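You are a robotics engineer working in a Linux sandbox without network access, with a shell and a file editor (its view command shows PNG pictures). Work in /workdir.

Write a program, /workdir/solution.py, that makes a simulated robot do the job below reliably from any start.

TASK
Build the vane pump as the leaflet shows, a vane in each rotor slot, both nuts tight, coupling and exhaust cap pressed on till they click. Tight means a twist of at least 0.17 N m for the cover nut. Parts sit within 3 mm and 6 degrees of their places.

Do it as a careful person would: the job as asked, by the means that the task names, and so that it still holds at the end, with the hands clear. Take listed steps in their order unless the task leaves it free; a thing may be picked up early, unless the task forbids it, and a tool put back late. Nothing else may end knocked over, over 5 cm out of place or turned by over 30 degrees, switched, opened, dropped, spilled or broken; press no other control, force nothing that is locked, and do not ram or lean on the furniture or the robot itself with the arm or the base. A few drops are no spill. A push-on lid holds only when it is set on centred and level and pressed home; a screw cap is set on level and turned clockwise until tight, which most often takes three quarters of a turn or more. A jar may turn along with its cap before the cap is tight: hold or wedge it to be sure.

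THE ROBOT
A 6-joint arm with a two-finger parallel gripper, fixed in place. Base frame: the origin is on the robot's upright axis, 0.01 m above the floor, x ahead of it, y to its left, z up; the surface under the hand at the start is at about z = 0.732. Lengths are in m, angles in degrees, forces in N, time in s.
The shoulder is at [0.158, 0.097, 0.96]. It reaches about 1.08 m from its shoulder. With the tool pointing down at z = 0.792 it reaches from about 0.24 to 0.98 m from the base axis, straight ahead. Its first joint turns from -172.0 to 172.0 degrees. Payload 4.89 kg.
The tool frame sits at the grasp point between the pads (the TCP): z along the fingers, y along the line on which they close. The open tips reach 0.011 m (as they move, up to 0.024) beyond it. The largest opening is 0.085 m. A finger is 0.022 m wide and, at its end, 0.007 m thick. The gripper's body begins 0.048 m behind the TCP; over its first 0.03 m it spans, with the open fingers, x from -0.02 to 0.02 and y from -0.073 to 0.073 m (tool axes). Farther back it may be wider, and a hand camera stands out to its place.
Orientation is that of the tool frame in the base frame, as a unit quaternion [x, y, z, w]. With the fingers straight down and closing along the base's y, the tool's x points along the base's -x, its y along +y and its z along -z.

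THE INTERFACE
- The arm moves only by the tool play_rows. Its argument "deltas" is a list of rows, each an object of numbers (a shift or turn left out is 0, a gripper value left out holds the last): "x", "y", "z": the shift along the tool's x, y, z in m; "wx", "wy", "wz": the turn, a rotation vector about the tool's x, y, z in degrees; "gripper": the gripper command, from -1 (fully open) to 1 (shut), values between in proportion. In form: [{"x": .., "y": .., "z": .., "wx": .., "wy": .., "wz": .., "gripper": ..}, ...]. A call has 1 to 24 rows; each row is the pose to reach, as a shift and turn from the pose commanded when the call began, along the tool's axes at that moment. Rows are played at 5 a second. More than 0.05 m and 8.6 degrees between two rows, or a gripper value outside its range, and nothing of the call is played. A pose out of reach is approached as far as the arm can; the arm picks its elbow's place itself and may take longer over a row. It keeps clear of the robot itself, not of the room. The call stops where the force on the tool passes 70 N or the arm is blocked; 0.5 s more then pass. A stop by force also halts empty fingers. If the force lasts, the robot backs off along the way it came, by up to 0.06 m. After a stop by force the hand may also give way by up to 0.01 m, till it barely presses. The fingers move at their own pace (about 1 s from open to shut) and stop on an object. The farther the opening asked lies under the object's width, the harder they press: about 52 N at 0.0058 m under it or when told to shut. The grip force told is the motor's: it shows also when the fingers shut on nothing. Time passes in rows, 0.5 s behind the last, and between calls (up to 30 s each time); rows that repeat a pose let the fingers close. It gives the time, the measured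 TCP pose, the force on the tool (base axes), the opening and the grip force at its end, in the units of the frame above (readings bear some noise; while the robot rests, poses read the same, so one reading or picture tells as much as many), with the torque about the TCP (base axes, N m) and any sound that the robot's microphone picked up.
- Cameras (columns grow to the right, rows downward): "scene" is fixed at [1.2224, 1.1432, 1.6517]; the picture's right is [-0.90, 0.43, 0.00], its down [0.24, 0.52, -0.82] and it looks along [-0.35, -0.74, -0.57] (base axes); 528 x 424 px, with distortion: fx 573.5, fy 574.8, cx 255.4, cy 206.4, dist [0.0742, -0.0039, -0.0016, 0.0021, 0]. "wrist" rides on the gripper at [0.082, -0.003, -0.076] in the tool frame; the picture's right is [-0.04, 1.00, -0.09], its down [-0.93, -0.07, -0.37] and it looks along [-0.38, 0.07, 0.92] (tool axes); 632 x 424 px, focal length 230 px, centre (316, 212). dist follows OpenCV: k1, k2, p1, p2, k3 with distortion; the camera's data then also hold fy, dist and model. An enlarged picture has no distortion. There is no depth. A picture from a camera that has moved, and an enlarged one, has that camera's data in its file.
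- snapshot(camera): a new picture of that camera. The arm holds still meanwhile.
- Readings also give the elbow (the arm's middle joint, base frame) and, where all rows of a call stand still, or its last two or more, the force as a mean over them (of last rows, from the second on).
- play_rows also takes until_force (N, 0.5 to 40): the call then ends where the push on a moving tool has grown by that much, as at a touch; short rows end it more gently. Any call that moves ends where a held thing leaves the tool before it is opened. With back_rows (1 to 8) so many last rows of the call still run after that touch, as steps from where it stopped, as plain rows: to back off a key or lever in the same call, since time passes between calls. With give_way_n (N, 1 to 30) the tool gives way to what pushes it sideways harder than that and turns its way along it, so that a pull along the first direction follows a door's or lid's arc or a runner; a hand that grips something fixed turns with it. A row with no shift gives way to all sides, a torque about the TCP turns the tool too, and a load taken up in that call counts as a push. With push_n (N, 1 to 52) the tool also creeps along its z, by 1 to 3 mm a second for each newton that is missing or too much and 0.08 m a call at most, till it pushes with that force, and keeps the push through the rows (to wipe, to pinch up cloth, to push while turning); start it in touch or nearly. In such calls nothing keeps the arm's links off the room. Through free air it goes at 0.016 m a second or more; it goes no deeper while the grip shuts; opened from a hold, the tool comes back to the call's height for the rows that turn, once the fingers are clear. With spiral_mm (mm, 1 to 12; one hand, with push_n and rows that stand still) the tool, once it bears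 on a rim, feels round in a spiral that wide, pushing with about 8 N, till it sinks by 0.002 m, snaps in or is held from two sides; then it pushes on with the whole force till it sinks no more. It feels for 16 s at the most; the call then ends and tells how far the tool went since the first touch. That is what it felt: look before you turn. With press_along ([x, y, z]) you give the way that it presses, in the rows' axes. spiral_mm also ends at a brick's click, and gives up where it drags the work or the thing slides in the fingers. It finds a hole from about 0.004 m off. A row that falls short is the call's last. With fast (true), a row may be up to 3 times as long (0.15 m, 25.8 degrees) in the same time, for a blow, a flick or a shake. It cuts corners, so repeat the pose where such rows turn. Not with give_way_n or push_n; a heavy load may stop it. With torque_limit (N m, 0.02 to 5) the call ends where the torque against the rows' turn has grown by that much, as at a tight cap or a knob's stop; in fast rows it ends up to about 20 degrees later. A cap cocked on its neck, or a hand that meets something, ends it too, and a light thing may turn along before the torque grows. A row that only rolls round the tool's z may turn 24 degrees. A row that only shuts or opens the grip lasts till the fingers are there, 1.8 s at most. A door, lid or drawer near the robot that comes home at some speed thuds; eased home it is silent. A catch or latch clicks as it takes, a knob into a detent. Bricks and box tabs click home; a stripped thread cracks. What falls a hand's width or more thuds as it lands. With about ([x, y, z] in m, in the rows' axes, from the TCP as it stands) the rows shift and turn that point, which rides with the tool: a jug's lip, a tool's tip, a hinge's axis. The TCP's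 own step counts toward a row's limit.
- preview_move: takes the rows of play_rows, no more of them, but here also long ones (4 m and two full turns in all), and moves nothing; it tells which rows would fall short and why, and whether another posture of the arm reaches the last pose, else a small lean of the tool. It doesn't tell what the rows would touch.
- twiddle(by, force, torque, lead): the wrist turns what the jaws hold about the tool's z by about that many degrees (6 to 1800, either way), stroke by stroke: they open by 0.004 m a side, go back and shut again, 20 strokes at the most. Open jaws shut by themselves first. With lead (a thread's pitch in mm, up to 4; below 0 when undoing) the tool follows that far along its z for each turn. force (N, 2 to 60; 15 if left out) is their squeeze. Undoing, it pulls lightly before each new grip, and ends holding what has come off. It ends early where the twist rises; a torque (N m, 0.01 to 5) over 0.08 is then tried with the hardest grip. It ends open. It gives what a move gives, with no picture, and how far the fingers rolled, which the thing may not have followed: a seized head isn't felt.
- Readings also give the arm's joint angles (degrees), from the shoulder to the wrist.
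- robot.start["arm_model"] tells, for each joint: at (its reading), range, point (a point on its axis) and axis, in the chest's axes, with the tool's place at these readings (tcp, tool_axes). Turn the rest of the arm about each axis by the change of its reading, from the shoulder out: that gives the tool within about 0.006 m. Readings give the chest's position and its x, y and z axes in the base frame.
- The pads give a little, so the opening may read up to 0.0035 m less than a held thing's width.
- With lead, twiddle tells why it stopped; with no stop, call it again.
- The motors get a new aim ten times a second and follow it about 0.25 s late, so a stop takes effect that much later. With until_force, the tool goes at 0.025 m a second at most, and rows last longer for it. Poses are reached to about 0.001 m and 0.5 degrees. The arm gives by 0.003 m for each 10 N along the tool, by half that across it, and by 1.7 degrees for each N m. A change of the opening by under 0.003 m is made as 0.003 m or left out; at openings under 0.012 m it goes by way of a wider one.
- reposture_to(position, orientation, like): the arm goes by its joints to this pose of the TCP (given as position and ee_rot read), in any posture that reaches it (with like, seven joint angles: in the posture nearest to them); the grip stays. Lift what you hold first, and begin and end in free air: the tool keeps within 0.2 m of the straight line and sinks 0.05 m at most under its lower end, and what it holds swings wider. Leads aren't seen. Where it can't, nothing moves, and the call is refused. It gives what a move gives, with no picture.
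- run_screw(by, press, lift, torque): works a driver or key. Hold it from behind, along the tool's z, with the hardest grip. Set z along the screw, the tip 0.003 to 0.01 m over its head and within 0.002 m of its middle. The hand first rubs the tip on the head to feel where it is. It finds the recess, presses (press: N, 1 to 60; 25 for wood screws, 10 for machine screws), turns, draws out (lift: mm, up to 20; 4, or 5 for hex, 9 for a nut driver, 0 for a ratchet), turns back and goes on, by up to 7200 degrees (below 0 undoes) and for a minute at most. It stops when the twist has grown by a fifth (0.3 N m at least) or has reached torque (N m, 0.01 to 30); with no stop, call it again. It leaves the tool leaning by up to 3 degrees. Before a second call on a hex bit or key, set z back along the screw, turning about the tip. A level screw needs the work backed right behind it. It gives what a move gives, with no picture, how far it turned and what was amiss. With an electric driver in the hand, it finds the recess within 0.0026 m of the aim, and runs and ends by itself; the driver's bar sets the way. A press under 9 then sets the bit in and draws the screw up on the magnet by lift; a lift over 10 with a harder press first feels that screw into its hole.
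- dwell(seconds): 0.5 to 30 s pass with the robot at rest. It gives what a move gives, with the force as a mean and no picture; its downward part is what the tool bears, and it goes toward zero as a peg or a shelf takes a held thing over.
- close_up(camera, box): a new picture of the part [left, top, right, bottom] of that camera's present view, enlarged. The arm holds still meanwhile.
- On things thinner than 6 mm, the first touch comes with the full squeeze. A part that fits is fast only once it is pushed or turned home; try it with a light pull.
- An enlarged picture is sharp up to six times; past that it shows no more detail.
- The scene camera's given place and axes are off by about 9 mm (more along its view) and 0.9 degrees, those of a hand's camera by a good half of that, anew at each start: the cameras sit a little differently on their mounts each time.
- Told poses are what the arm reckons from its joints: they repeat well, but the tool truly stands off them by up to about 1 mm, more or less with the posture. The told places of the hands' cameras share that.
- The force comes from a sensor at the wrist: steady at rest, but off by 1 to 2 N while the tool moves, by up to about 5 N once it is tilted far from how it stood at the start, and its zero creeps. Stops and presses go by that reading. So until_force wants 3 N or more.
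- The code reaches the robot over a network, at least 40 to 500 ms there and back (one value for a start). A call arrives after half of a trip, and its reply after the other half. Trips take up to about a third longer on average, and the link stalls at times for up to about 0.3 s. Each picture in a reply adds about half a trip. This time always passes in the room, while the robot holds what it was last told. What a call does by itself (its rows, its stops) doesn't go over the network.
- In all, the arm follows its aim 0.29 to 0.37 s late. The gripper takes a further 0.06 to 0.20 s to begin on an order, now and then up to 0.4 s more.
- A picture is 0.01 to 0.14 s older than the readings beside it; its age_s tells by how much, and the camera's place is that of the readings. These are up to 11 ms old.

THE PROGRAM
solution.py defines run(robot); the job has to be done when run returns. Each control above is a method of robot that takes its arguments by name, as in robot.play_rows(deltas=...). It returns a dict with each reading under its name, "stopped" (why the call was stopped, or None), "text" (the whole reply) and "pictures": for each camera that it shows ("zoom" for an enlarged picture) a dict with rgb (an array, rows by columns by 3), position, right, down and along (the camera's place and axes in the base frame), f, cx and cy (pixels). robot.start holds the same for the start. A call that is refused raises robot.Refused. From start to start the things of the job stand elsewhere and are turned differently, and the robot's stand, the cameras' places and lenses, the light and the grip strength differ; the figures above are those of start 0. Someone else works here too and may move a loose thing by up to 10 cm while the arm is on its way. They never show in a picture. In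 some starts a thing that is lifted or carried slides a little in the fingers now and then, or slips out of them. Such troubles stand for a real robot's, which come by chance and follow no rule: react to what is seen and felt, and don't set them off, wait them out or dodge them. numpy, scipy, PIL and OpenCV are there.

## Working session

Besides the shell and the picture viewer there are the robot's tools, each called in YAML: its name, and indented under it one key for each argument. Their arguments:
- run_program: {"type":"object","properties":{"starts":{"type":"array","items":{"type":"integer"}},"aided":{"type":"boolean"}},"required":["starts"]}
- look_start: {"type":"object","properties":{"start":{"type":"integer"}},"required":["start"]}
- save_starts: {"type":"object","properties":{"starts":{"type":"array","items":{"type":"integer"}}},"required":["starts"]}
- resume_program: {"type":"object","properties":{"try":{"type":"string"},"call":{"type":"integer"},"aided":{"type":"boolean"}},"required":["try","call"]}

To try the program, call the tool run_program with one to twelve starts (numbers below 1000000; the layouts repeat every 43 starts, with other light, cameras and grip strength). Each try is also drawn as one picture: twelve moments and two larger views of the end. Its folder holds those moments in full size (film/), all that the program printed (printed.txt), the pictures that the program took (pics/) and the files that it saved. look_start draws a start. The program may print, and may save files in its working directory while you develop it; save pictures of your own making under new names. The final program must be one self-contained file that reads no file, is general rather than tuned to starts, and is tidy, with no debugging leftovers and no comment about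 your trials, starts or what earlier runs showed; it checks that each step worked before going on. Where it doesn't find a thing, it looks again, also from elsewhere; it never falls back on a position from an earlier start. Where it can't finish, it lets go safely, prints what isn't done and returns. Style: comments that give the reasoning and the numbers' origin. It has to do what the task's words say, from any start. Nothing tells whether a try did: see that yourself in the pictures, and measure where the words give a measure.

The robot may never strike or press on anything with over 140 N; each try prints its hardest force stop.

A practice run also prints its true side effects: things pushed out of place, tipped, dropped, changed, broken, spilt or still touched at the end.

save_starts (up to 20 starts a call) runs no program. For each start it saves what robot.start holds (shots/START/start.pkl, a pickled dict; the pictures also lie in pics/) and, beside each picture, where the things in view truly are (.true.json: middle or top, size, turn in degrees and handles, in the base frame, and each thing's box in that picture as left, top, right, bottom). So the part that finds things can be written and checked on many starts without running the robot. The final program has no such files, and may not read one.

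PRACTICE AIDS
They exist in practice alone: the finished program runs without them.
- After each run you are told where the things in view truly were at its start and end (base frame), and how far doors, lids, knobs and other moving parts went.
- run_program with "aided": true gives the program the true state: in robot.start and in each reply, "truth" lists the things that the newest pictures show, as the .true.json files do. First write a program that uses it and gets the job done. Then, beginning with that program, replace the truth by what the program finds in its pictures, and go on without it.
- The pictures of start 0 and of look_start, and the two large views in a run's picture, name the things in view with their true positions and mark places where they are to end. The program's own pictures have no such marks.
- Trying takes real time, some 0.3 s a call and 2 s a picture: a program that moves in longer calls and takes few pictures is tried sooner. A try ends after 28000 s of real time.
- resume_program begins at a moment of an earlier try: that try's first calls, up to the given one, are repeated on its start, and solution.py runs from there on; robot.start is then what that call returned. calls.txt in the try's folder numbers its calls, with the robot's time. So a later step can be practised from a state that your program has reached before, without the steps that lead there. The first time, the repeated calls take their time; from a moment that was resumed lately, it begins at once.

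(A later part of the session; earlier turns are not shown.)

```bash
cd /workdir && ls && ls dev tmp && cat dev/a_base.py dev/b_shapes.py
```

```text
dev
pics
runs
shots
solution.py
start0
tmp
dev:
a_base.py
b_shapes.py
c_vision.py
explib.py
x_core.py
x_data.py

tmp:
common.py
geo.py
geo2.py
lib.py
m.png
m2.png
mont.py
r1.py
s2.py
s3.py
show.py
stats.py
t_cal.py
t_col.py
t_dim.py
t_loc.py
top.py
"""Builds the vane pump of the leaflet.

The leaflet's steps: rotor on the square shaft, stator over the studs, four
vanes, cover, two nuts, coupling, then exhaust cap and inlet strainer.

Every place is measured with the hand camera, by fitting the edges of solid
models to enlarged pictures. The camera's mount is first calibrated on the
pump's base, which also gives the table's height and the size of this kit.
Lengths are in m and angles in degrees, unless a comment or MM says otherwise.
Poses are 4 x 4 matrices in the robot's base frame.
"""
import itertools

import cv2
import numpy as np
from scipy.optimize import least_squares
from scipy.spatial import ConvexHull
from scipy.spatial.transform import Rotation

MM = 0.001
UP = np.array([0.0, 0.0, 1.0])
inv, norm = np.linalg.inv, np.linalg.norm


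class Trouble(Exception):
    """A step did not work; the text says what was seen or felt."""


# ---------------------------------------------------------------- geometry

def unit(v):
    return v / np.maximum(norm(v, axis=-1, keepdims=True), 1e-12)


def wrap(angle, period=360):
    return (angle + period / 2) % period - period / 2


def bearing(v):
    return np.degrees(np.arctan2(v[1], v[0]))


def toward(angle):
    return np.array([np.cos(np.radians(angle)), np.sin(np.radians(angle)), 0.0])


def angle_between(a, b):
    return np.degrees(np.arctan2(norm(np.cross(a, b)), np.dot(a, b)))


def turn(vector):
    return Rotation.from_rotvec(vector, degrees=True).as_matrix()


def turn_vector(R):
    return Rotation.from_matrix(R).as_rotvec(degrees=True)


def swing(a, b):
    """The shortest turn that takes direction a to direction b, as a vector."""
    return unit(np.cross(a, b)) * angle_between(a, b)


def pose(p=(0, 0, 0), R=np.eye(3)):
    T = np.eye(4)
    T[:3, :3], T[:3, 3] = R, p
    return T


def level(p, yaw=0.0):
    return pose(p, turn(UP * yaw))


def yaw_of(T):
    return bearing(T[:3, 0])


def shifted(T, by):
    return pose(T[:3, 3] + by, T[:3, :3])


def turned(T, vector, about):
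    R = turn(vector)
    return pose(about + R @ (T[:3, 3] - about), R @ T[:3, :3])


def apply(T, points):
    return np.asarray(points, float) @ T[:3, :3].T + T[:3, 3]


# ------------------------------------------------------------------ models

class Solid:
    """A convex body, by its corners and its bounding planes."""

    def __init__(self, corners, planes=None):
        self.corners = np.asarray(corners, float)
        if planes is None:
            planes = np.unique(ConvexHull(self.corners).equations.round(6), axis=0)
        self.planes = planes
        self.middle = self.corners.mean(0)
        self.radius = norm(self.corners - self.middle, axis=1).max()

    def at(self, T):
        return Solid(apply(T, self.corners), self.planes @ inv(T))

    def gap(self, points):
        """A lower bound of each point's distance; negative inside."""
        return (points @ self.planes[:, :3].T + self.planes[:, 3]).max(1)

    def hides(self, eye, points):
        """Which sight lines cross the body. It is shrunk by 0.15 mm so that its own surface shows."""
        start = self.planes[:, :3] @ eye + self.planes[:, 3] + 0.15 * MM
        rate = (points - eye) @ self.planes[:, :3].T + 1e-15
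        t = -start / rate
        return np.where(rate < 0, t, 0).max(1) < np.where(rate > 0, t, 1).min(1)


def ring(radius, z, x=0.0, y=0.0, sides=32, start=0.0):
    a = np.radians(start + np.arange(sides) * 360 / sides)
    return np.c_[x + radius * np.cos(a), y + radius * np.sin(a), np.full(sides, z)]


def rectangle(half_x, half_y, z, x=0.0, y=0.0):
    return np.array([[x + i * half_x, y + j * half_y, z] for i, j in ((-1, -1), (1, -1), (1, 1), (-1, 1))])


def drum(radius, foot, top, x=0.0, y=0.0, chamfer=0.0):
    levels = [(radius, foot + chamfer), (radius, top - chamfer)]
    if chamfer:
        levels += [(radius - chamfer, foot), (radius - chamfer, top)]
    return np.vstack([ring(r, z, x, y) for r, z in levels])


def block(half_x, half_y, foot, top, x=0.0, y=0.0):
    return np.vstack([rectangle(half_x, half_y, z, x, y) for z in (foot, top)])


def flange(z):
    """The outline that stator and cover share."""
    points = np.vstack([ring(27.9, z, sides=48), ring(10.6, z, x=STUD_X), ring(10.6, z, x=-STUD_X)])
    return points[ConvexHull(points[:, :2]).vertices]


def rotor_face(z):
    """The rotor's end face: four arcs with a slot between each two."""
    slot = [[18.2, -2.25, z], [7.5, -2.25, z], [7.5, 2.25, z], [18.2, 2.25, z]]
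    quarter = np.vstack([slot, ring(18.35, z)[1:8]])
    return np.vstack([quarter @ turn(UP * a).T for a in (0, 90, 180, 270)])


def along_loop(loop, spacing):
    """Evenly spaced points on a closed line (12 at least), and its direction at each."""
    steps = np.roll(loop, -1, 0) - loop
    ends = np.r_[0, np.cumsum(norm(steps, axis=1))]
    count = max(12, int(ends[-1] / spacing))
    at = (np.arange(count) + 0.5) * ends[-1] / count
    k = np.searchsorted(ends, at) - 1
    directions = unit(steps)[k]
    return loop[k] + directions * (at - ends[k])[:, None], directions


class Shape:
    """A thing's model, given in mm: convex solids, sharp lines on them, and spots of known colour."""

    def __init__(self, scale, solids, lines, spots=(), spacing=1.5, silhouette=True):
        k = scale * MM
        self.solids = [Solid(corners * k) for corners in solids]
        self.spacing, self.silhouette = spacing * k, silhouette
        self.lines = [along_loop(loop * k, self.spacing) for loop in lines]
        self.spots = [(colour, points * k) for colour, points in spots]
        self.corners = np.vstack([solid.corners for solid in self.solids])
        self.height = self.corners[:, 2].max()
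        self.radius = norm(self.corners[:, :2], axis=1).max()
        self.middle = UP * self.height / 2

    def at(self, T):
        return [solid.at(T) for solid in self.solids]

    def resting(self, R, xy, floor):
        """The pose with axes R in which it lies on a floor, its middle over xy."""
        x, y = np.asarray(xy[:2]) - (R @ self.middle)[:2]
        return pose([x, y, floor - (self.corners @ R[2]).min()], R)

    def edges(self, view, T, blockers=()):
        """Points on the edges that the view should show, and the edges' directions."""
        solids = self.at(T)
        lines = [(apply(T, points), directions @ T[:3, :3].T) for points, directions in self.lines]
        for solid in solids if self.silhouette else ():
            hull = cv2.convexHull(view.project(solid.corners).astype(np.float32), returnPoints=False)
            lines.append(along_loop(solid.corners[hull[:, 0]], self.spacing))
        points, directions = map(np.vstack, zip(*lines))
        seen = view.sees(points, solids + list(blockers))
        return points[seen], directions[seen]


# The kit's dimensions in mm at scale 1, triangulated from close-ups. All its
# parts share one scale. The pump's frame: origin on the table under the middle
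# of the blue plate, y from the label side to the two ports, z up.
DECK = 40.7                     # the machined top that rotor and stator stand on
STUD_X, STUD_Y, STUD_TOP = 39.6, -23.1, 84.0
SHAFT_Y, SHAFT_TOP = -19.8, 97.5
SQUARE_YAW = 45.0               # the shaft's flats against the plate's sides
PORT_X, PORT_Y = 33.0, 38.5     # exhaust nipple at +x, inlet at -x
NIPPLE_TOP, INLET_TOP = 64.0, 63.2
PLATE_X, PLATE_Y = 80.0, 72.0
BOLTS = rectangle(71.5, 62.7, 11.4)
HOLDER_FLOOR = 7.7              # the vanes stand this high, in or beside their pockets


def pump_shape(scale):
    solids = [block(PLATE_X, PLATE_Y, 0, 7.5), block(56, 58.3, 7.5, 37), block(53.9, 56.1, 37, DECK),
              drum(2.75, DECK, STUD_TOP, STUD_X, STUD_Y, 0.8), drum(2.75, DECK, STUD_TOP, -STUD_X, STUD_Y, 0.8),
              drum(5.6, DECK, 67, 0, SHAFT_Y), drum(3.85, DECK, SHAFT_TOP, 0, SHAFT_Y, 1.45),
              drum(11, DECK, 51.5, PORT_X, PORT_Y), drum(5.5, DECK, NIPPLE_TOP, PORT_X, PORT_Y, 1.1),
              drum(10.5, DECK, 60, -PORT_X, PORT_Y), drum(14.3, 60, INLET_TOP, -PORT_X, PORT_Y)]
    lines = [ring(5.1, z, x, y, sides=6, start=30) for x, y, z in BOLTS]
    lines += [rectangle(53.9, 56.1, DECK), ring(2.4, SHAFT_TOP, 0, SHAFT_Y),
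              ring(1.95, STUD_TOP, STUD_X, STUD_Y), ring(1.95, STUD_TOP, -STUD_X, STUD_Y),
              ring(4.4, NIPPLE_TOP, PORT_X, PORT_Y),
              ring(14.15, INLET_TOP, -PORT_X, PORT_Y), ring(7.8, INLET_TOP, -PORT_X, PORT_Y)]
    return Shape(scale, solids, lines, spacing=3.0, silhouette=False)


def part_shapes(scale):
    """The loose things, each upright on z = 0 as it goes on the pump."""
    boss = SHAFT_Y - STUD_Y     # the rotor runs off-centre, so the cover fits one way round only
    pockets = (-49.5, -16.5, 16.5, 49.5)

    def stud_holes(z):
        return [ring(3.2, z, x) for x in (STUD_X, -STUD_X)]

    def dots(*rings):
        return np.vstack([ring(*r, sides=8, start=22.5) for r in rings])

    return {
        "rotor": Shape(scale, [drum(19.2, 0, 27.2, chamfer=0.85)],
                       [line for z in (0, 27.2) for line in (rotor_face(z), rectangle(4.5, 4.5, z))],
                       [("grey", dots((14, 27.2), (14, 0), (19.2, 14))), ("dark", dots((2, 27.2), (2, 0)))]),
        "stator": Shape(scale, [np.vstack([flange(0), flange(27.5)])],
                        [line for z in (0, 27.5) for line in [flange(z), ring(23.1, z, sides=48)] + stud_holes(z)],
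                        [("grey", dots(*[r for z in (0, 27.5) for r in ((25.5, z), (7, z, STUD_X), (7, z, -STUD_X))]))],
                        spacing=3.0),
        "cover": Shape(scale, [np.vstack([flange(0), flange(7.7)]), drum(12.4, 7.7, 16.5, 0, boss)],
                       stud_holes(0) + stud_holes(7.7) + [ring(4.4, z, 0, boss) for z in (0, 16.5)],
                       [("blue", dots(*[r for z in (0, 7.7) for r in ((22, z), (7, z, STUD_X), (7, z, -STUD_X))]))],
                       spacing=2.5),
        "vane": Shape(scale, [block(5.75, 1.95, 0, 27)], [rectangle(5.75, 1.95, z) for z in (0, 27)],
                      [("brown", np.vstack([block(3, 0.5, 0, 27), block(3, 1.95, 7, 20), block(5.75, 0.5, 12, 22)]))],
                      spacing=1.0),
        "nut": Shape(scale, [drum(11.9, 7, 19.3, chamfer=0.8), drum(7, 0, 7)],
                     [ring(11.1, 19.3), ring(3.1, 19.3), ring(3.1, 0)],
                     [("brass", dots((7.5, 19.3), (9.5, 7), (11.9, 13))), ("dark", dots((1, 19.3), (1, 0)))]),
        "coupling": Shape(scale, [drum(13.0, 0, 23.1, chamfer=0.4)], [ring(8.8, 23.1)],
                          [("brown", dots((3, 23.1), (9, 0), (13, 9))), ("dark", dots((11, 23.1), (13, 21)))]),
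        "cap": Shape(scale, [drum(10.55, 0, 20.3, chamfer=1.1)], [],
                     [("red", dots((3, 20.3), (7.5, 20.3), (8, 0), (10.55, 10))), ("dark", dots((2, 0)))]),
        "strainer": Shape(scale, [drum(11.1, 13, 22.2, chamfer=0.5), drum(6.8, 0, 13)], [ring(6.4, 22.2)],
                          [("green", dots((8.8, 22.2), (9, 13), (11.1, 17.5))), ("dark", dots((3, 22.2), (6.8, 6)))]),
        "holder": Shape(scale, [block(69, 19.2, 0, HOLDER_FLOOR)] + [block(5.5, 9.5, 7, 16.3, x) for x in pockets],
                        [rectangle(2.5, 6.5, 16.3, x) for x in pockets],
                        [("grey", np.vstack([rectangle(x, 14, HOLDER_FLOOR) for x in (8, 33, 62)]))], spacing=4.0),
    }
```

```bash
cd /workdir && cat dev/c_vision.py dev/x_core.py
```

```text
# ------------------------------------------------------------------ vision

class View:
    """A picture with its pinhole camera. Without rgb it is only a camera."""

    def __init__(self, T, f, centre, size, rgb=None):
        self.pose = self.told = T
        self.f, self.centre, self.size = f, np.asarray(centre, float), np.asarray(size)
        self.table = None
        if rgb is not None:
            self.image = cv2.GaussianBlur(np.asarray(rgb, np.float32), (0, 0), 0.8)     # against grain

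    @classmethod
    def of(cls, picture, mount_error=np.eye(4)):
        u, _, vt = np.linalg.svd(np.stack([picture["right"], picture["down"], picture["along"]], 1))
        # cx and cy count from the picture's corner, array indices from the first pixel's middle.
        view = cls(pose(picture["position"], u @ vt), picture["f"], [picture["cx"] - 0.5, picture["cy"] - 0.5],
                   np.shape(picture["rgb"])[1::-1], picture["rgb"])
        view.pose = view.told @ mount_error
        return view

    @property
    def eye(self):
        return self.pose[:3, 3]

    def project(self, points):
        q = (np.asarray(points) - self.eye) @ self.pose[:3, :3]
        return q[..., :2] / np.maximum(q[..., 2:], 1e-3) * self.f + self.centre

    def pixel_size(self, point):
        return max((point - self.eye) @ self.pose[:3, 2], 0.02) / self.f

    def sees(self, points, blockers=()):
        uv = self.project(points)
        seen = ((uv > 2) & (uv < self.size - 3)).all(-1)
        sight = unit(points - self.eye)
        for solid in blockers:
            near = seen & (norm(np.cross(sight, solid.middle - self.eye), axis=-1) < solid.radius)
            if near.any():
                seen[near] = ~solid.hides(self.eye, points[near])
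        return seen

    def sample(self, uv):
        uv = np.clip(uv, -1, self.size).astype(np.float32)
        return cv2.remap(self.image, uv[..., 0], uv[..., 1], cv2.INTER_LINEAR, borderMode=cv2.BORDER_REPLICATE)

    def plan(self, T, half, step):
        """The picture laid on the xy plane of T (columns along x, rows along y), and each cell's point."""
        nx, ny = np.round(np.broadcast_to(half, 2) / step)
        x, y = np.meshgrid(np.arange(-nx, nx + 1) * step, np.arange(-ny, ny + 1) * step)
        points = apply(T, np.stack([x, y, 0 * x], -1))
        return self.sample(self.project(points)), points

    def colours(self, rgb):
        """How far pixels of this picture are of each part's colour, from 0 to 1.

        White balance and exposure change from picture to picture, so colours are taken
        relative to the table's, as log ratios. The limits lie between the parts' clusters.
        """
        if self.table is None:
            pixels = self.image[::5, ::5].copy()
            hue, saturation, value = cv2.split(cv2.cvtColor(pixels, cv2.COLOR_RGB2HSV))
            tan = (hue > 15) & (hue < 100) & (saturation > 0.2) & (saturation < 0.62) & (value > 0.7 * value.mean())
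            self.table = np.median(pixels[tan], 0) if tan.mean() > 0.08 else np.median(value) * np.array([1, 0.9, 0.68])
        r, g, b = np.moveaxis(np.log((rgb + 6) / (self.table + 6)), -1, 0)
        red, blue, light = r - g, b - g, rgb.max(-1) / self.table.max()
        lit = ramp(light, 0.08, 0.16)
        return {"blue": ramp(red, -0.3, -0.5) * ramp(blue, 0.45, 0.7) * lit,
                "green": ramp(red, -0.25, -0.5) * ramp(blue, 0.4, 0.2) * lit,
                "grey": ramp(red, -0.5, -0.35) * ramp(red, 0.15, 0.03) * ramp(blue, 0.02, 0.12) * lit,
                "brass": ramp(red, -0.3, -0.15) * ramp(red, 0.55, 0.35) * ramp(blue, -0.2, -0.4) * lit,
                "brown": ramp(red, 0.2, 0.4) * ramp(red, 1.5, 1.15) * lit,
                "red": ramp(red, 0.7, 1.0) * lit,
                "dark": ramp(light, 0.55, 0.35)}

    def match_edges(self, points, directions, reach):
        """Looks up to reach pixels across each model edge for a like-directed edge in the picture.

        Returns the pixels found, the edges' normals and which were found.
        """
        uv = self.project(points)
        along = unit(self.project(points + directions * 1e-4) - uv)
        normal = along[:, ::-1] * [1, -1]
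        steps = np.arange(-reach - 2, reach + 3)
        line = uv[:, None] + normal[:, None] * steps[:, None]
        before, after = self.sample(line - along[:, None]), self.sample(line + along[:, None])
        profile = (before + after) / 2
        across = norm(profile[:, 2:] - profile[:, :-2], axis=2)
        sideways = norm(after - before, axis=2)[:, 2:-2]
        left, here, right = across[:, :-2], across[:, 1:-1], across[:, 2:]
        # Grain leaves steps of about 4 grey levels after smoothing.
        peak = (here >= left) & (here >= right) & (here > 9) & (here > 1.5 * sideways)
        merit = peak * np.sqrt(here) * np.exp(-0.5 * (steps[2:-2] / reach) ** 2)
        k = np.arange(len(uv)), merit.argmax(1)
        fraction = 0.5 * (left[k] - right[k]) / np.minimum(left[k] - 2 * here[k] + right[k], -1e-6)
        offset = steps[k[1] + 2] + np.clip(fraction, -1, 1)
        return uv + normal * offset[:, None], normal, peak[k]


def ramp(value, zero, one):
    return np.clip((value - zero) / (one - zero), 0, 1)


def blueness(rgb):
    """From 0 for the table, under any colour cast, to 1 for the pump's plate."""
    return ramp((rgb[..., 2] - rgb[..., 0]) / (rgb[..., 2] + rgb[..., 0] + 20), 0.05, 0.35)


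def find_plate(view, around, half, step, yaws, scales=(1.0,)):
    """The best match of the blue rim that shows round the pump's body: (score, middle, yaw, scale)."""
    best = (-1.0, around, 0.0, 1.0)
    for yaw in yaws:
        image, points = view.plan(level(around, yaw), half, step)
        blue = blueness(image) * view.sees(points)
        for scale in scales:
            mm = np.abs(np.arange(-int(0.1 / step), int(0.1 / step) + 1)) * step / scale / MM
            outside = np.maximum(mm[None] - PLATE_X, mm[:, None] - PLATE_Y)
            rim, table, deck = (outside < 0) & (outside > -14), (outside > 0) & (outside < 14), outside < -40
            kernel = rim / rim.sum() - table / table.sum() - deck / deck.sum()
            score = cv2.filter2D(blue, -1, kernel, borderType=cv2.BORDER_CONSTANT)
            k = np.unravel_index(score.argmax(), score.shape)
            if score[k] > best[0]:
                best = (score[k], points[k], yaw, scale)
    return best


def find_bolt(view, around):
    """The pixel of a pale 10 mm bolt head on the blue plate within 14 mm of a point, or None."""
    step = 0.4 * MM
    image, points = view.plan(level(around), 0.022, step)
    red = image[..., 0]
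    mm = np.hypot(*np.mgrid[-20:21, -20:21]) * step / MM
    head, plate = mm < 4, (mm > 6) & (mm < 7.5)
    surround = (cv2.dilate(red, plate.astype(np.uint8)) + cv2.filter2D(red, -1, plate / plate.sum())) / 2
    contrast = cv2.filter2D(red, -1, head / head.sum()) - surround
    contrast[(norm(points - around, axis=2) > 0.014) | ~view.sees(points)] = 0
    k = np.unravel_index(contrast.argmax(), contrast.shape)
    return view.project(points[k]) if contrast[k] > 25 else None


def calibrate(views, pump, scale):
    """Solves the camera's mount error, the pump's pose and the kit's scale from views of the bare pump.

    The bolt heads give a first solution, all sharp edges the final one.
    Returns those three and the share of edge points that fit within a pixel.
    """
    def unpack(x):
        error = pose(x[:3] * MM, turn(x[3:6]))
        for view in views:
            view.pose = view.told @ error
        return error, pump @ level(x[6:9] * MM, x[9]), scale + x[10] / 100

    def bolt_misses(x):
        _, T, s = unpack(x)
        return np.concatenate([view.project(apply(T, bolt * s)) - uv for view, bolt, uv in bolts] + [x / 20])

    def edge_misses(x):
        _, T, s = unpack(x)
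        return np.concatenate([((view.project(apply(T, points * s)) - uv) * normal).sum(1)[found]
                               for view, points, uv, normal, found in matches])

    bolts = [(view, bolt, find_bolt(view, apply(pump, bolt * scale))) for view in views for bolt in BOLTS * MM]
    bolts = [bolt for bolt in bolts if bolt[2] is not None]
    x = np.zeros(11)
    for pixels in (10.0, 1.0):
        x = least_squares(bolt_misses, x, loss="cauchy", f_scale=pixels).x
    for reach in (6, 4, 3, 2):
        _, T, s = unpack(x)
        shape, matches = pump_shape(s), []
        for view in views:
            points, directions = shape.edges(view, T)
            if len(points):
                matches.append((view, apply(inv(T), points) / s, *view.match_edges(points, directions, reach)))
        x = least_squares(edge_misses, x, loss="cauchy", f_scale=0.6, max_nfev=15).x
    return (*unpack(x), (np.abs(edge_misses(x)) < 1).sum() / sum(len(match[1]) for match in matches))


def fit(views, shape, T, spread, reach, blockers=(), axes=np.eye(3)):
    """Moves a model till its edges lie on those of the views. Returns its pose and the share that do.

    spread: how far it may be off T along and about the given axes (3 in mm, 3 in degrees).
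    reach: how far from its edges the search begins.
    """
    spread = np.asarray(spread, float) + 1e-4
    middle, start, x, share = apply(T, shape.middle), T, np.zeros(6), 0.0
    for narrowing in (1, 1, 0.7, 0.5, 0.35, 0.25, 0.15, 0.1, 0.1):
        normal_matrix, pull, on_edge = np.diag(spread ** -2), -x / spread ** 2, [False]
        for view in views:
            points, directions = shape.edges(view, T, blockers)
            if len(points) < 6:
                continue
            pixel = view.pixel_size(middle)
            pixels = int(max(2, reach * narrowing / pixel))
            uv, normal, found = view.match_edges(points, directions, pixels)
            here = view.project(points)
            miss = ((uv - here) * normal).sum(1)
            per_mm = np.stack([((view.project(points + 0.01 * MM * axis) - here) * normal).sum(1) / 0.01
                               for axis in axes.T], 1)
            lever = (points - apply(T, shape.middle)) @ axes / MM
            J = np.c_[per_mm, np.radians(np.cross(lever, per_mm))]
            # Neighbouring points err together, so each counts as good to 3 pixels only.
            weight = found / (1 + (miss / (0.35 * pixels)) ** 2) / 3 ** 2
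            normal_matrix += J.T @ (J * weight[:, None])
            pull += J.T @ (weight * miss)
            on_edge += list(found & (np.abs(miss) < max(1.2, 0.25 * MM / pixel)))
        x += np.linalg.solve(normal_matrix, pull)
        T, share = shifted(turned(start, axes @ x[3:], middle), axes @ x[:3] * MM), np.mean(on_edge)
    return T, share


def colour_match(view, shape, T, blockers=()):
    """How far the model's visible spots have their colours: the mean of its worst and its main colour."""
    solids, shares = shape.at(T) + list(blockers), []
    for colour, points in shape.spots:
        points = apply(T, points)
        points = points[view.sees(points, solids)]
        if len(points):
            shares.append(view.colours(view.sample(view.project(points)[None]))[colour].mean())
    return (shares[0] + min(shares)) / 2 if shares else 0.0


def slide(view, shape, starts, half, blockers=()):
    """Slides the model level from each start pose, up to half each way, over edge and colour maps.

    Returns (score, pose) of each start's best place, best first.
    """
    top = apply(starts[0], shape.middle)
    top[2] = apply(starts[0], shape.corners)[:, 2].max()
    step = max(0.7 * view.pixel_size(top), shape.radius / 25)
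    image, cells = view.plan(level(top), half + shape.radius + 1.5 * shape.height, step)
    image = cv2.GaussianBlur(image, (0, 0), 0.8)
    gy, gx = np.gradient(image, axis=(0, 1))
    slopes = np.stack([norm(gx * np.sin(a) - gy * np.cos(a), axis=2) for a in np.radians(np.arange(8) * 22.5)])
    # Near 1 on an edge that runs along each of 8 directions, whatever its contrast.
    edge_maps = np.maximum(slopes - np.roll(slopes, 4, 0), 0) / (slopes + 8)
    colour_maps = view.colours(image)
    n = int(half / step)

    def mean_over(maps, points):
        corners = np.clip(np.round((on_plane(points) - cells[0, 0, :2]) / step) - n, 0, len(image) - 2 * n - 1)
        return sum(m[j:j + 2 * n + 1, i:i + 2 * n + 1] for m, (i, j) in zip(maps, corners.astype(int))) / len(points)

    def on_plane(points):
        sight = points - view.eye
        return view.eye[:2] + sight[:, :2] * (top[2] - view.eye[2]) / sight[:, 2:]

    results = []
    for T in starts:
        points, directions = shape.edges(view, T, blockers)
        solids, shares = shape.at(T) + list(blockers), []
        for colour, spots in shape.spots:
            spots = apply(T, spots)
            spots = spots[view.sees(spots, solids)]
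            if len(spots):
                shares.append(mean_over(itertools.repeat(colour_maps[colour]), spots))
        if len(points) < 8 or not shares:
            continue
        kinds = np.round(bearing((on_plane(points + directions * MM) - on_plane(points)).T) / 22.5).astype(int) % 8
        score = mean_over([edge_maps[k] for k in kinds], points) * (0.2 + shares[0] + np.min(shares, 0))
        j, i = np.unravel_index(score.argmax(), score.shape)
        results.append((score[j, i], shifted(T, np.array([i - n, j - n, 0]) * step)))
    return sorted(results, key=lambda result: -result[0])


def locate(view, shape, starts, half, blockers=()):
    """The best resting pose near the starts, as (quality from 0 to 1, pose)."""
    best = (0.0, starts[0])
    for _, T in slide(view, shape, starts, half, blockers)[:3]:
        T, share = fit([view], shape, T, (2, 2, 0, 0, 0, 5), 1.5 * MM, blockers)
        quality = share * colour_match(view, shape, T, blockers)
        if quality > best[0]:
            best = (quality, T)
    return best


def find_leaflet(view, pump, side):
    """A tent-shaped solid round the leaflet stand on one side (+1 or -1 along the pump's x).

    The stands' near edges run roughly along x behind the pump. Such an edge is the
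    first long straight line at which the table's colour gives way to white card.
    """
    step, best = 2 * MM, (-1.0,)
    for yaw in range(-20, 21):
        frame = pump @ level([side * 0.26, 0.14, 0.002], yaw)
        image, cells = view.plan(frame, (0.34, 0.11), step)
        image = cv2.GaussianBlur(image, (0, 0), 1.0)
        paleness = np.log((2 * image[..., 2] + 12) / (image[..., 0] + image[..., 1] + 12))
        edge = ramp(paleness[4:] - paleness[:-4], 0.02, 0.12) * view.sees(cells[2:-2])
        middle = edge.shape[1] // 2
        score = edge[:, middle - 60:middle + 60].mean(1) * np.linspace(1, 0.7, len(edge))
        row = score.argmax()
        if score[row] > best[0]:
            best = (score[row], frame, cells[row + 2], edge[max(row - 1, 0):row + 2].max(0))
    score, frame, line, edge = best
    if score < 0.2:
        return None
    # Its ends: where the running sum of edge against no edge is lowest and highest.
    total = np.cumsum(edge - 0.25)
    (left, y, _), (right, _, _) = apply(inv(frame), line[[total[:middle].argmin(), middle + total[middle:].argmax()]])
    # A stand is 0.39 to 0.46 long, up to 0.21 deep and 0.29 high, its ridge over the middle.
    missing = max(0.0, 0.38 - (right - left)) + 0.005
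    return Solid([[x, y + dy, z] for x in (left - missing, right + missing)
                  for dy, z in ((0, -0.002), (0.1, 0.29), (0.21, -0.002))]).at(frame)


import numpy as np, cv2, pickle, time
from scipy.spatial.transform import Rotation
from scipy import ndimage
MM=0.001
UP=np.array([0,0,1.])
def unit(v): return v/np.linalg.norm(v,axis=-1,keepdims=True)
def wrap(a,period=360): return (a+period/2)%period-period/2
def heading_of(v): return np.degrees(np.arctan2(v[1],v[0]))
def toward(a): return np.array([np.cos(np.radians(a)),np.sin(np.radians(a)),0.])
def turn(v): return Rotation.from_rotvec(v,degrees=True).as_matrix()
def pose(p=(0,0,0),R=np.eye(3)):
    T=np.eye(4);T[:3,:3]=R;T[:3,3]=p;return T
def flat(p,yaw): return pose(p,turn(UP*yaw))
def apply(T,P): return np.asarray(P)@T[:3,:3].T+T[:3,3]
inv=np.linalg.inv
def tool_axes(heading,lean=(0,0,0)): return turn(lean)@turn(UP*heading)@np.diag([1.,-1,-1])
def split_axes(R):
    ax=np.cross(-UP,R[:,2]);n=np.linalg.norm(ax)
    lean=ax/max(n,1e-9)*np.degrees(np.arctan2(n,-R[2,2]))
    return heading_of(turn(-lean)@R[:,0]),lean
def ik(T):
    z=T[:3,2];W=T[:3,3]-0.242*z-np.array([0.06,0,0.96])
    q1=heading_of(W)-np.degrees(np.arcsin(min(1,0.1333/np.hypot(*W[:2]))))
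    n=toward(q1+90);a=unit(np.cross(z,n));V=W-0.0997*a-0.1333*n
    return np.linalg.norm(V),q1,np.degrees(np.arctan2(a@T[:3,1],-a@T[:3,0]))
class View:
    def __init__(s,pic,fix=np.eye(4)):
        s.rgb=pic['rgb'];s.f=pic['f'];s.c=np.array([pic['cx'],pic['cy']])-0.5
        u,_,vt=np.linalg.svd(np.stack([pic['right'],pic['down'],pic['along']],1))
        s.told=pose(pic['position'],u@vt);s.pose=s.told@fix
    def project(s,P):
        q=(np.asarray(P)-s.pose[:3,3])@s.pose[:3,:3]
        return q[...,:2]/np.maximum(q[...,2:],1e-4)*s.f+s.c
    def hit(s,uv,z):
        uv=np.asarray(uv,float)
        d=np.concatenate([(uv-s.c)/s.f,np.ones(uv.shape[:-1]+(1,))],-1)@s.pose[:3,:3].T
        return s.pose[:3,3]+d*(z-s.pose[2,3])/d[...,2:]
    def plan(s,T,half,res):
        hx,hy=np.broadcast_to(half,2)
        X,Y=np.meshgrid(np.arange(-hx,hx,res),np.arange(hy,-hy,-res))
        P=apply(T,np.stack([X,Y,0*X],-1));uv=np.clip(s.project(P),-5,2000).astype(np.float32)
        return cv2.remap(s.rgb,uv[...,0],uv[...,1],cv2.INTER_LINEAR),P
def blue(rgb):
    r,g,b=np.moveaxis(rgb.astype(np.float32),-1,0)
    return np.clip(((b-r)/(b+r+20)-0.05)/0.3,0,1)
def plate_search(view,centre,half,res,yaws,scales=(1,)):
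    best=(-1,)
    for yaw in yaws:
        im,P=view.plan(flat(centre,yaw),half,res); m=blue(im)
        for s in scales:
            g=np.abs(np.arange(-int(0.1/res),int(0.1/res)+1)*res/s)
            d=np.maximum(g[None]-0.080,g[:,None]-0.072)
            ring=(d<0)&(d>-0.014);out=(d>0)&(d<0.014);mid=d<-0.04
            sc=cv2.filter2D(m,-1,(ring/ring.sum()-out/out.sum()-mid/mid.sum()).astype(np.float32),borderType=cv2.BORDER_CONSTANT)
            k=np.unravel_index(sc.argmax(),sc.shape)
            if sc[k]>best[0]: best=(sc[k],P[k],yaw,s)
    return best
class Arm:
    def __init__(s,robot):
        s.r=robot;s.upd(robot.start);s.log=[]
        s.w=View(robot.start['pictures']['wrist']);s.X=inv(s.T)@s.w.told
    def upd(s,r):
        s.last=r;s.T=pose(r['position'],Rotation.from_quat(r['ee_rot']).as_matrix());return r
    def rows(s,Ts,g=None,**kw):
        rows=[]
        for T in Ts:
            D=inv(s.T)@T
            row=dict(zip(('x','y','z','wx','wy','wz'),map(float,np.r_[D[:3,3],Rotation.from_matrix(D[:3,:3]).as_rotvec(degrees=True)])))
            if g is not None: row['gripper']=float(np.clip(1-2*g/0.085,-1,1))
            rows.append(row)
        return s.upd(s.r.play_rows(deltas=rows,**kw))
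    def go(s,T,g=None,**kw):
        while True:
            h0,l0=split_axes(s.T[:3,:3]);h1,l1=split_axes(T[:3,:3])
            _,a0,r0=ik(s.T);_,a1,r1=ik(T)
            want=(a1-a0)-(r1-r0);dh=want+wrap(h1-h0-want)
            d=T[:3,3]-s.T[:3,3]
            n=int(np.ceil(max(np.linalg.norm(d)/0.04,(abs(dh)+np.linalg.norm(l1-l0))/8,0.1)))
            ts=list(np.arange(1,n)/n)+[1-0.3/n,1,1]
            r=s.rows([pose(s.T[:3,3]+d*t,tool_axes(h0+dh*t,l0+(l1-l0)*t)) for t in ts[:24]],g,**kw)
            if r['stopped']: print('STOP',r['stopped'])
            if r['stopped'] or len(ts)<=24: return r
    def keep(s,r,cam,tag):
        pic=r['pictures'][cam]
        s.log.append(dict(tag=tag,pic=pic,T=s.T,q=s.last['joint angles'],w=s.last['grip_width'],truth=r.get('truth')))
        return View(pic)
    def snap(s,tag=''): return s.keep(s.r.snapshot(camera='wrist'),'wrist',tag)
    def zoom(s,P,tag=''):
        q=apply(inv(s.T@s.X),P);uv=q[:,:2]/q[:,2:]*s.w.f+s.w.c
        lo=np.clip(uv.min(0),0,[632,424]);hi=np.clip(uv.max(0),0,[632,424])
        k=np.clip(((hi-lo)/[632,424]).max(),1/6,1);half=k*np.array([316,212])
        c=np.clip((lo+hi)/2,half,np.array([632,424])-half)
        return s.keep(s.r.close_up(camera='wrist',box=[int(round(v)) for v in np.r_[c-half,c+half]]),'zoom',tag)
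    def cam_at(s,C,R):
        T=pose(np.array(C)-R@s.X[:3,3],R)
        while ik(T)[0]>0.80: T[:2,3]*=0.99
        return s.go(T)
def ball(c,r): return np.array(c)+r*np.array([[1,1,0],[1,-1,0],[-1,1,0],[-1,-1,0],[1.41,0,0],[-1.41,0,0],[0,1.41,0],[0,-1.41,0]])/1.41
def first_find(a,robot):
    sc=robot.start['pictures']['scene']
    aim=sc['position']+sc['along']*(0.75-sc['position'][2])/sc['along'][2]
    b=heading_of(aim)
    T=a.T.copy();T[2,3]=1.14;a.go(T)
    a.go(pose(toward(b)*0.6+UP*1.14,tool_axes(b+180,-15*toward(b+90))))
    v=a.snap('first')
    sc,c,yaw,_=plate_search(v,aim,0.5,0.004,range(0,180,6))
    print('%.2f'%sc)
    b=heading_of(c)
    a.cam_at(np.r_[c[:2],1.17],tool_axes(b+180))
    v=a.zoom(ball(c,0.13),'second')
    sc,c,yaw,s=plate_search(v,c,0.14,0.001,[yaw+d+q for d in np.arange(-7.5,8,1.5) for q in (0,90)],(0.95,0.975,1,1.025,1.05))
    br=[]
    for y in (yaw,yaw+180):
        im,_=v.plan(flat(c,y)@pose([0.035,0.036,0.045]),0.008,0.001);im=im.astype(float)
        br.append(np.mean((im[...,0]-im[...,2])/(im[...,0]+im[...,2]+20)))
    yaw=wrap(yaw+180*np.argmax(br))
    print('%.2f'%sc)
    return flat(c,yaw),yaw
```

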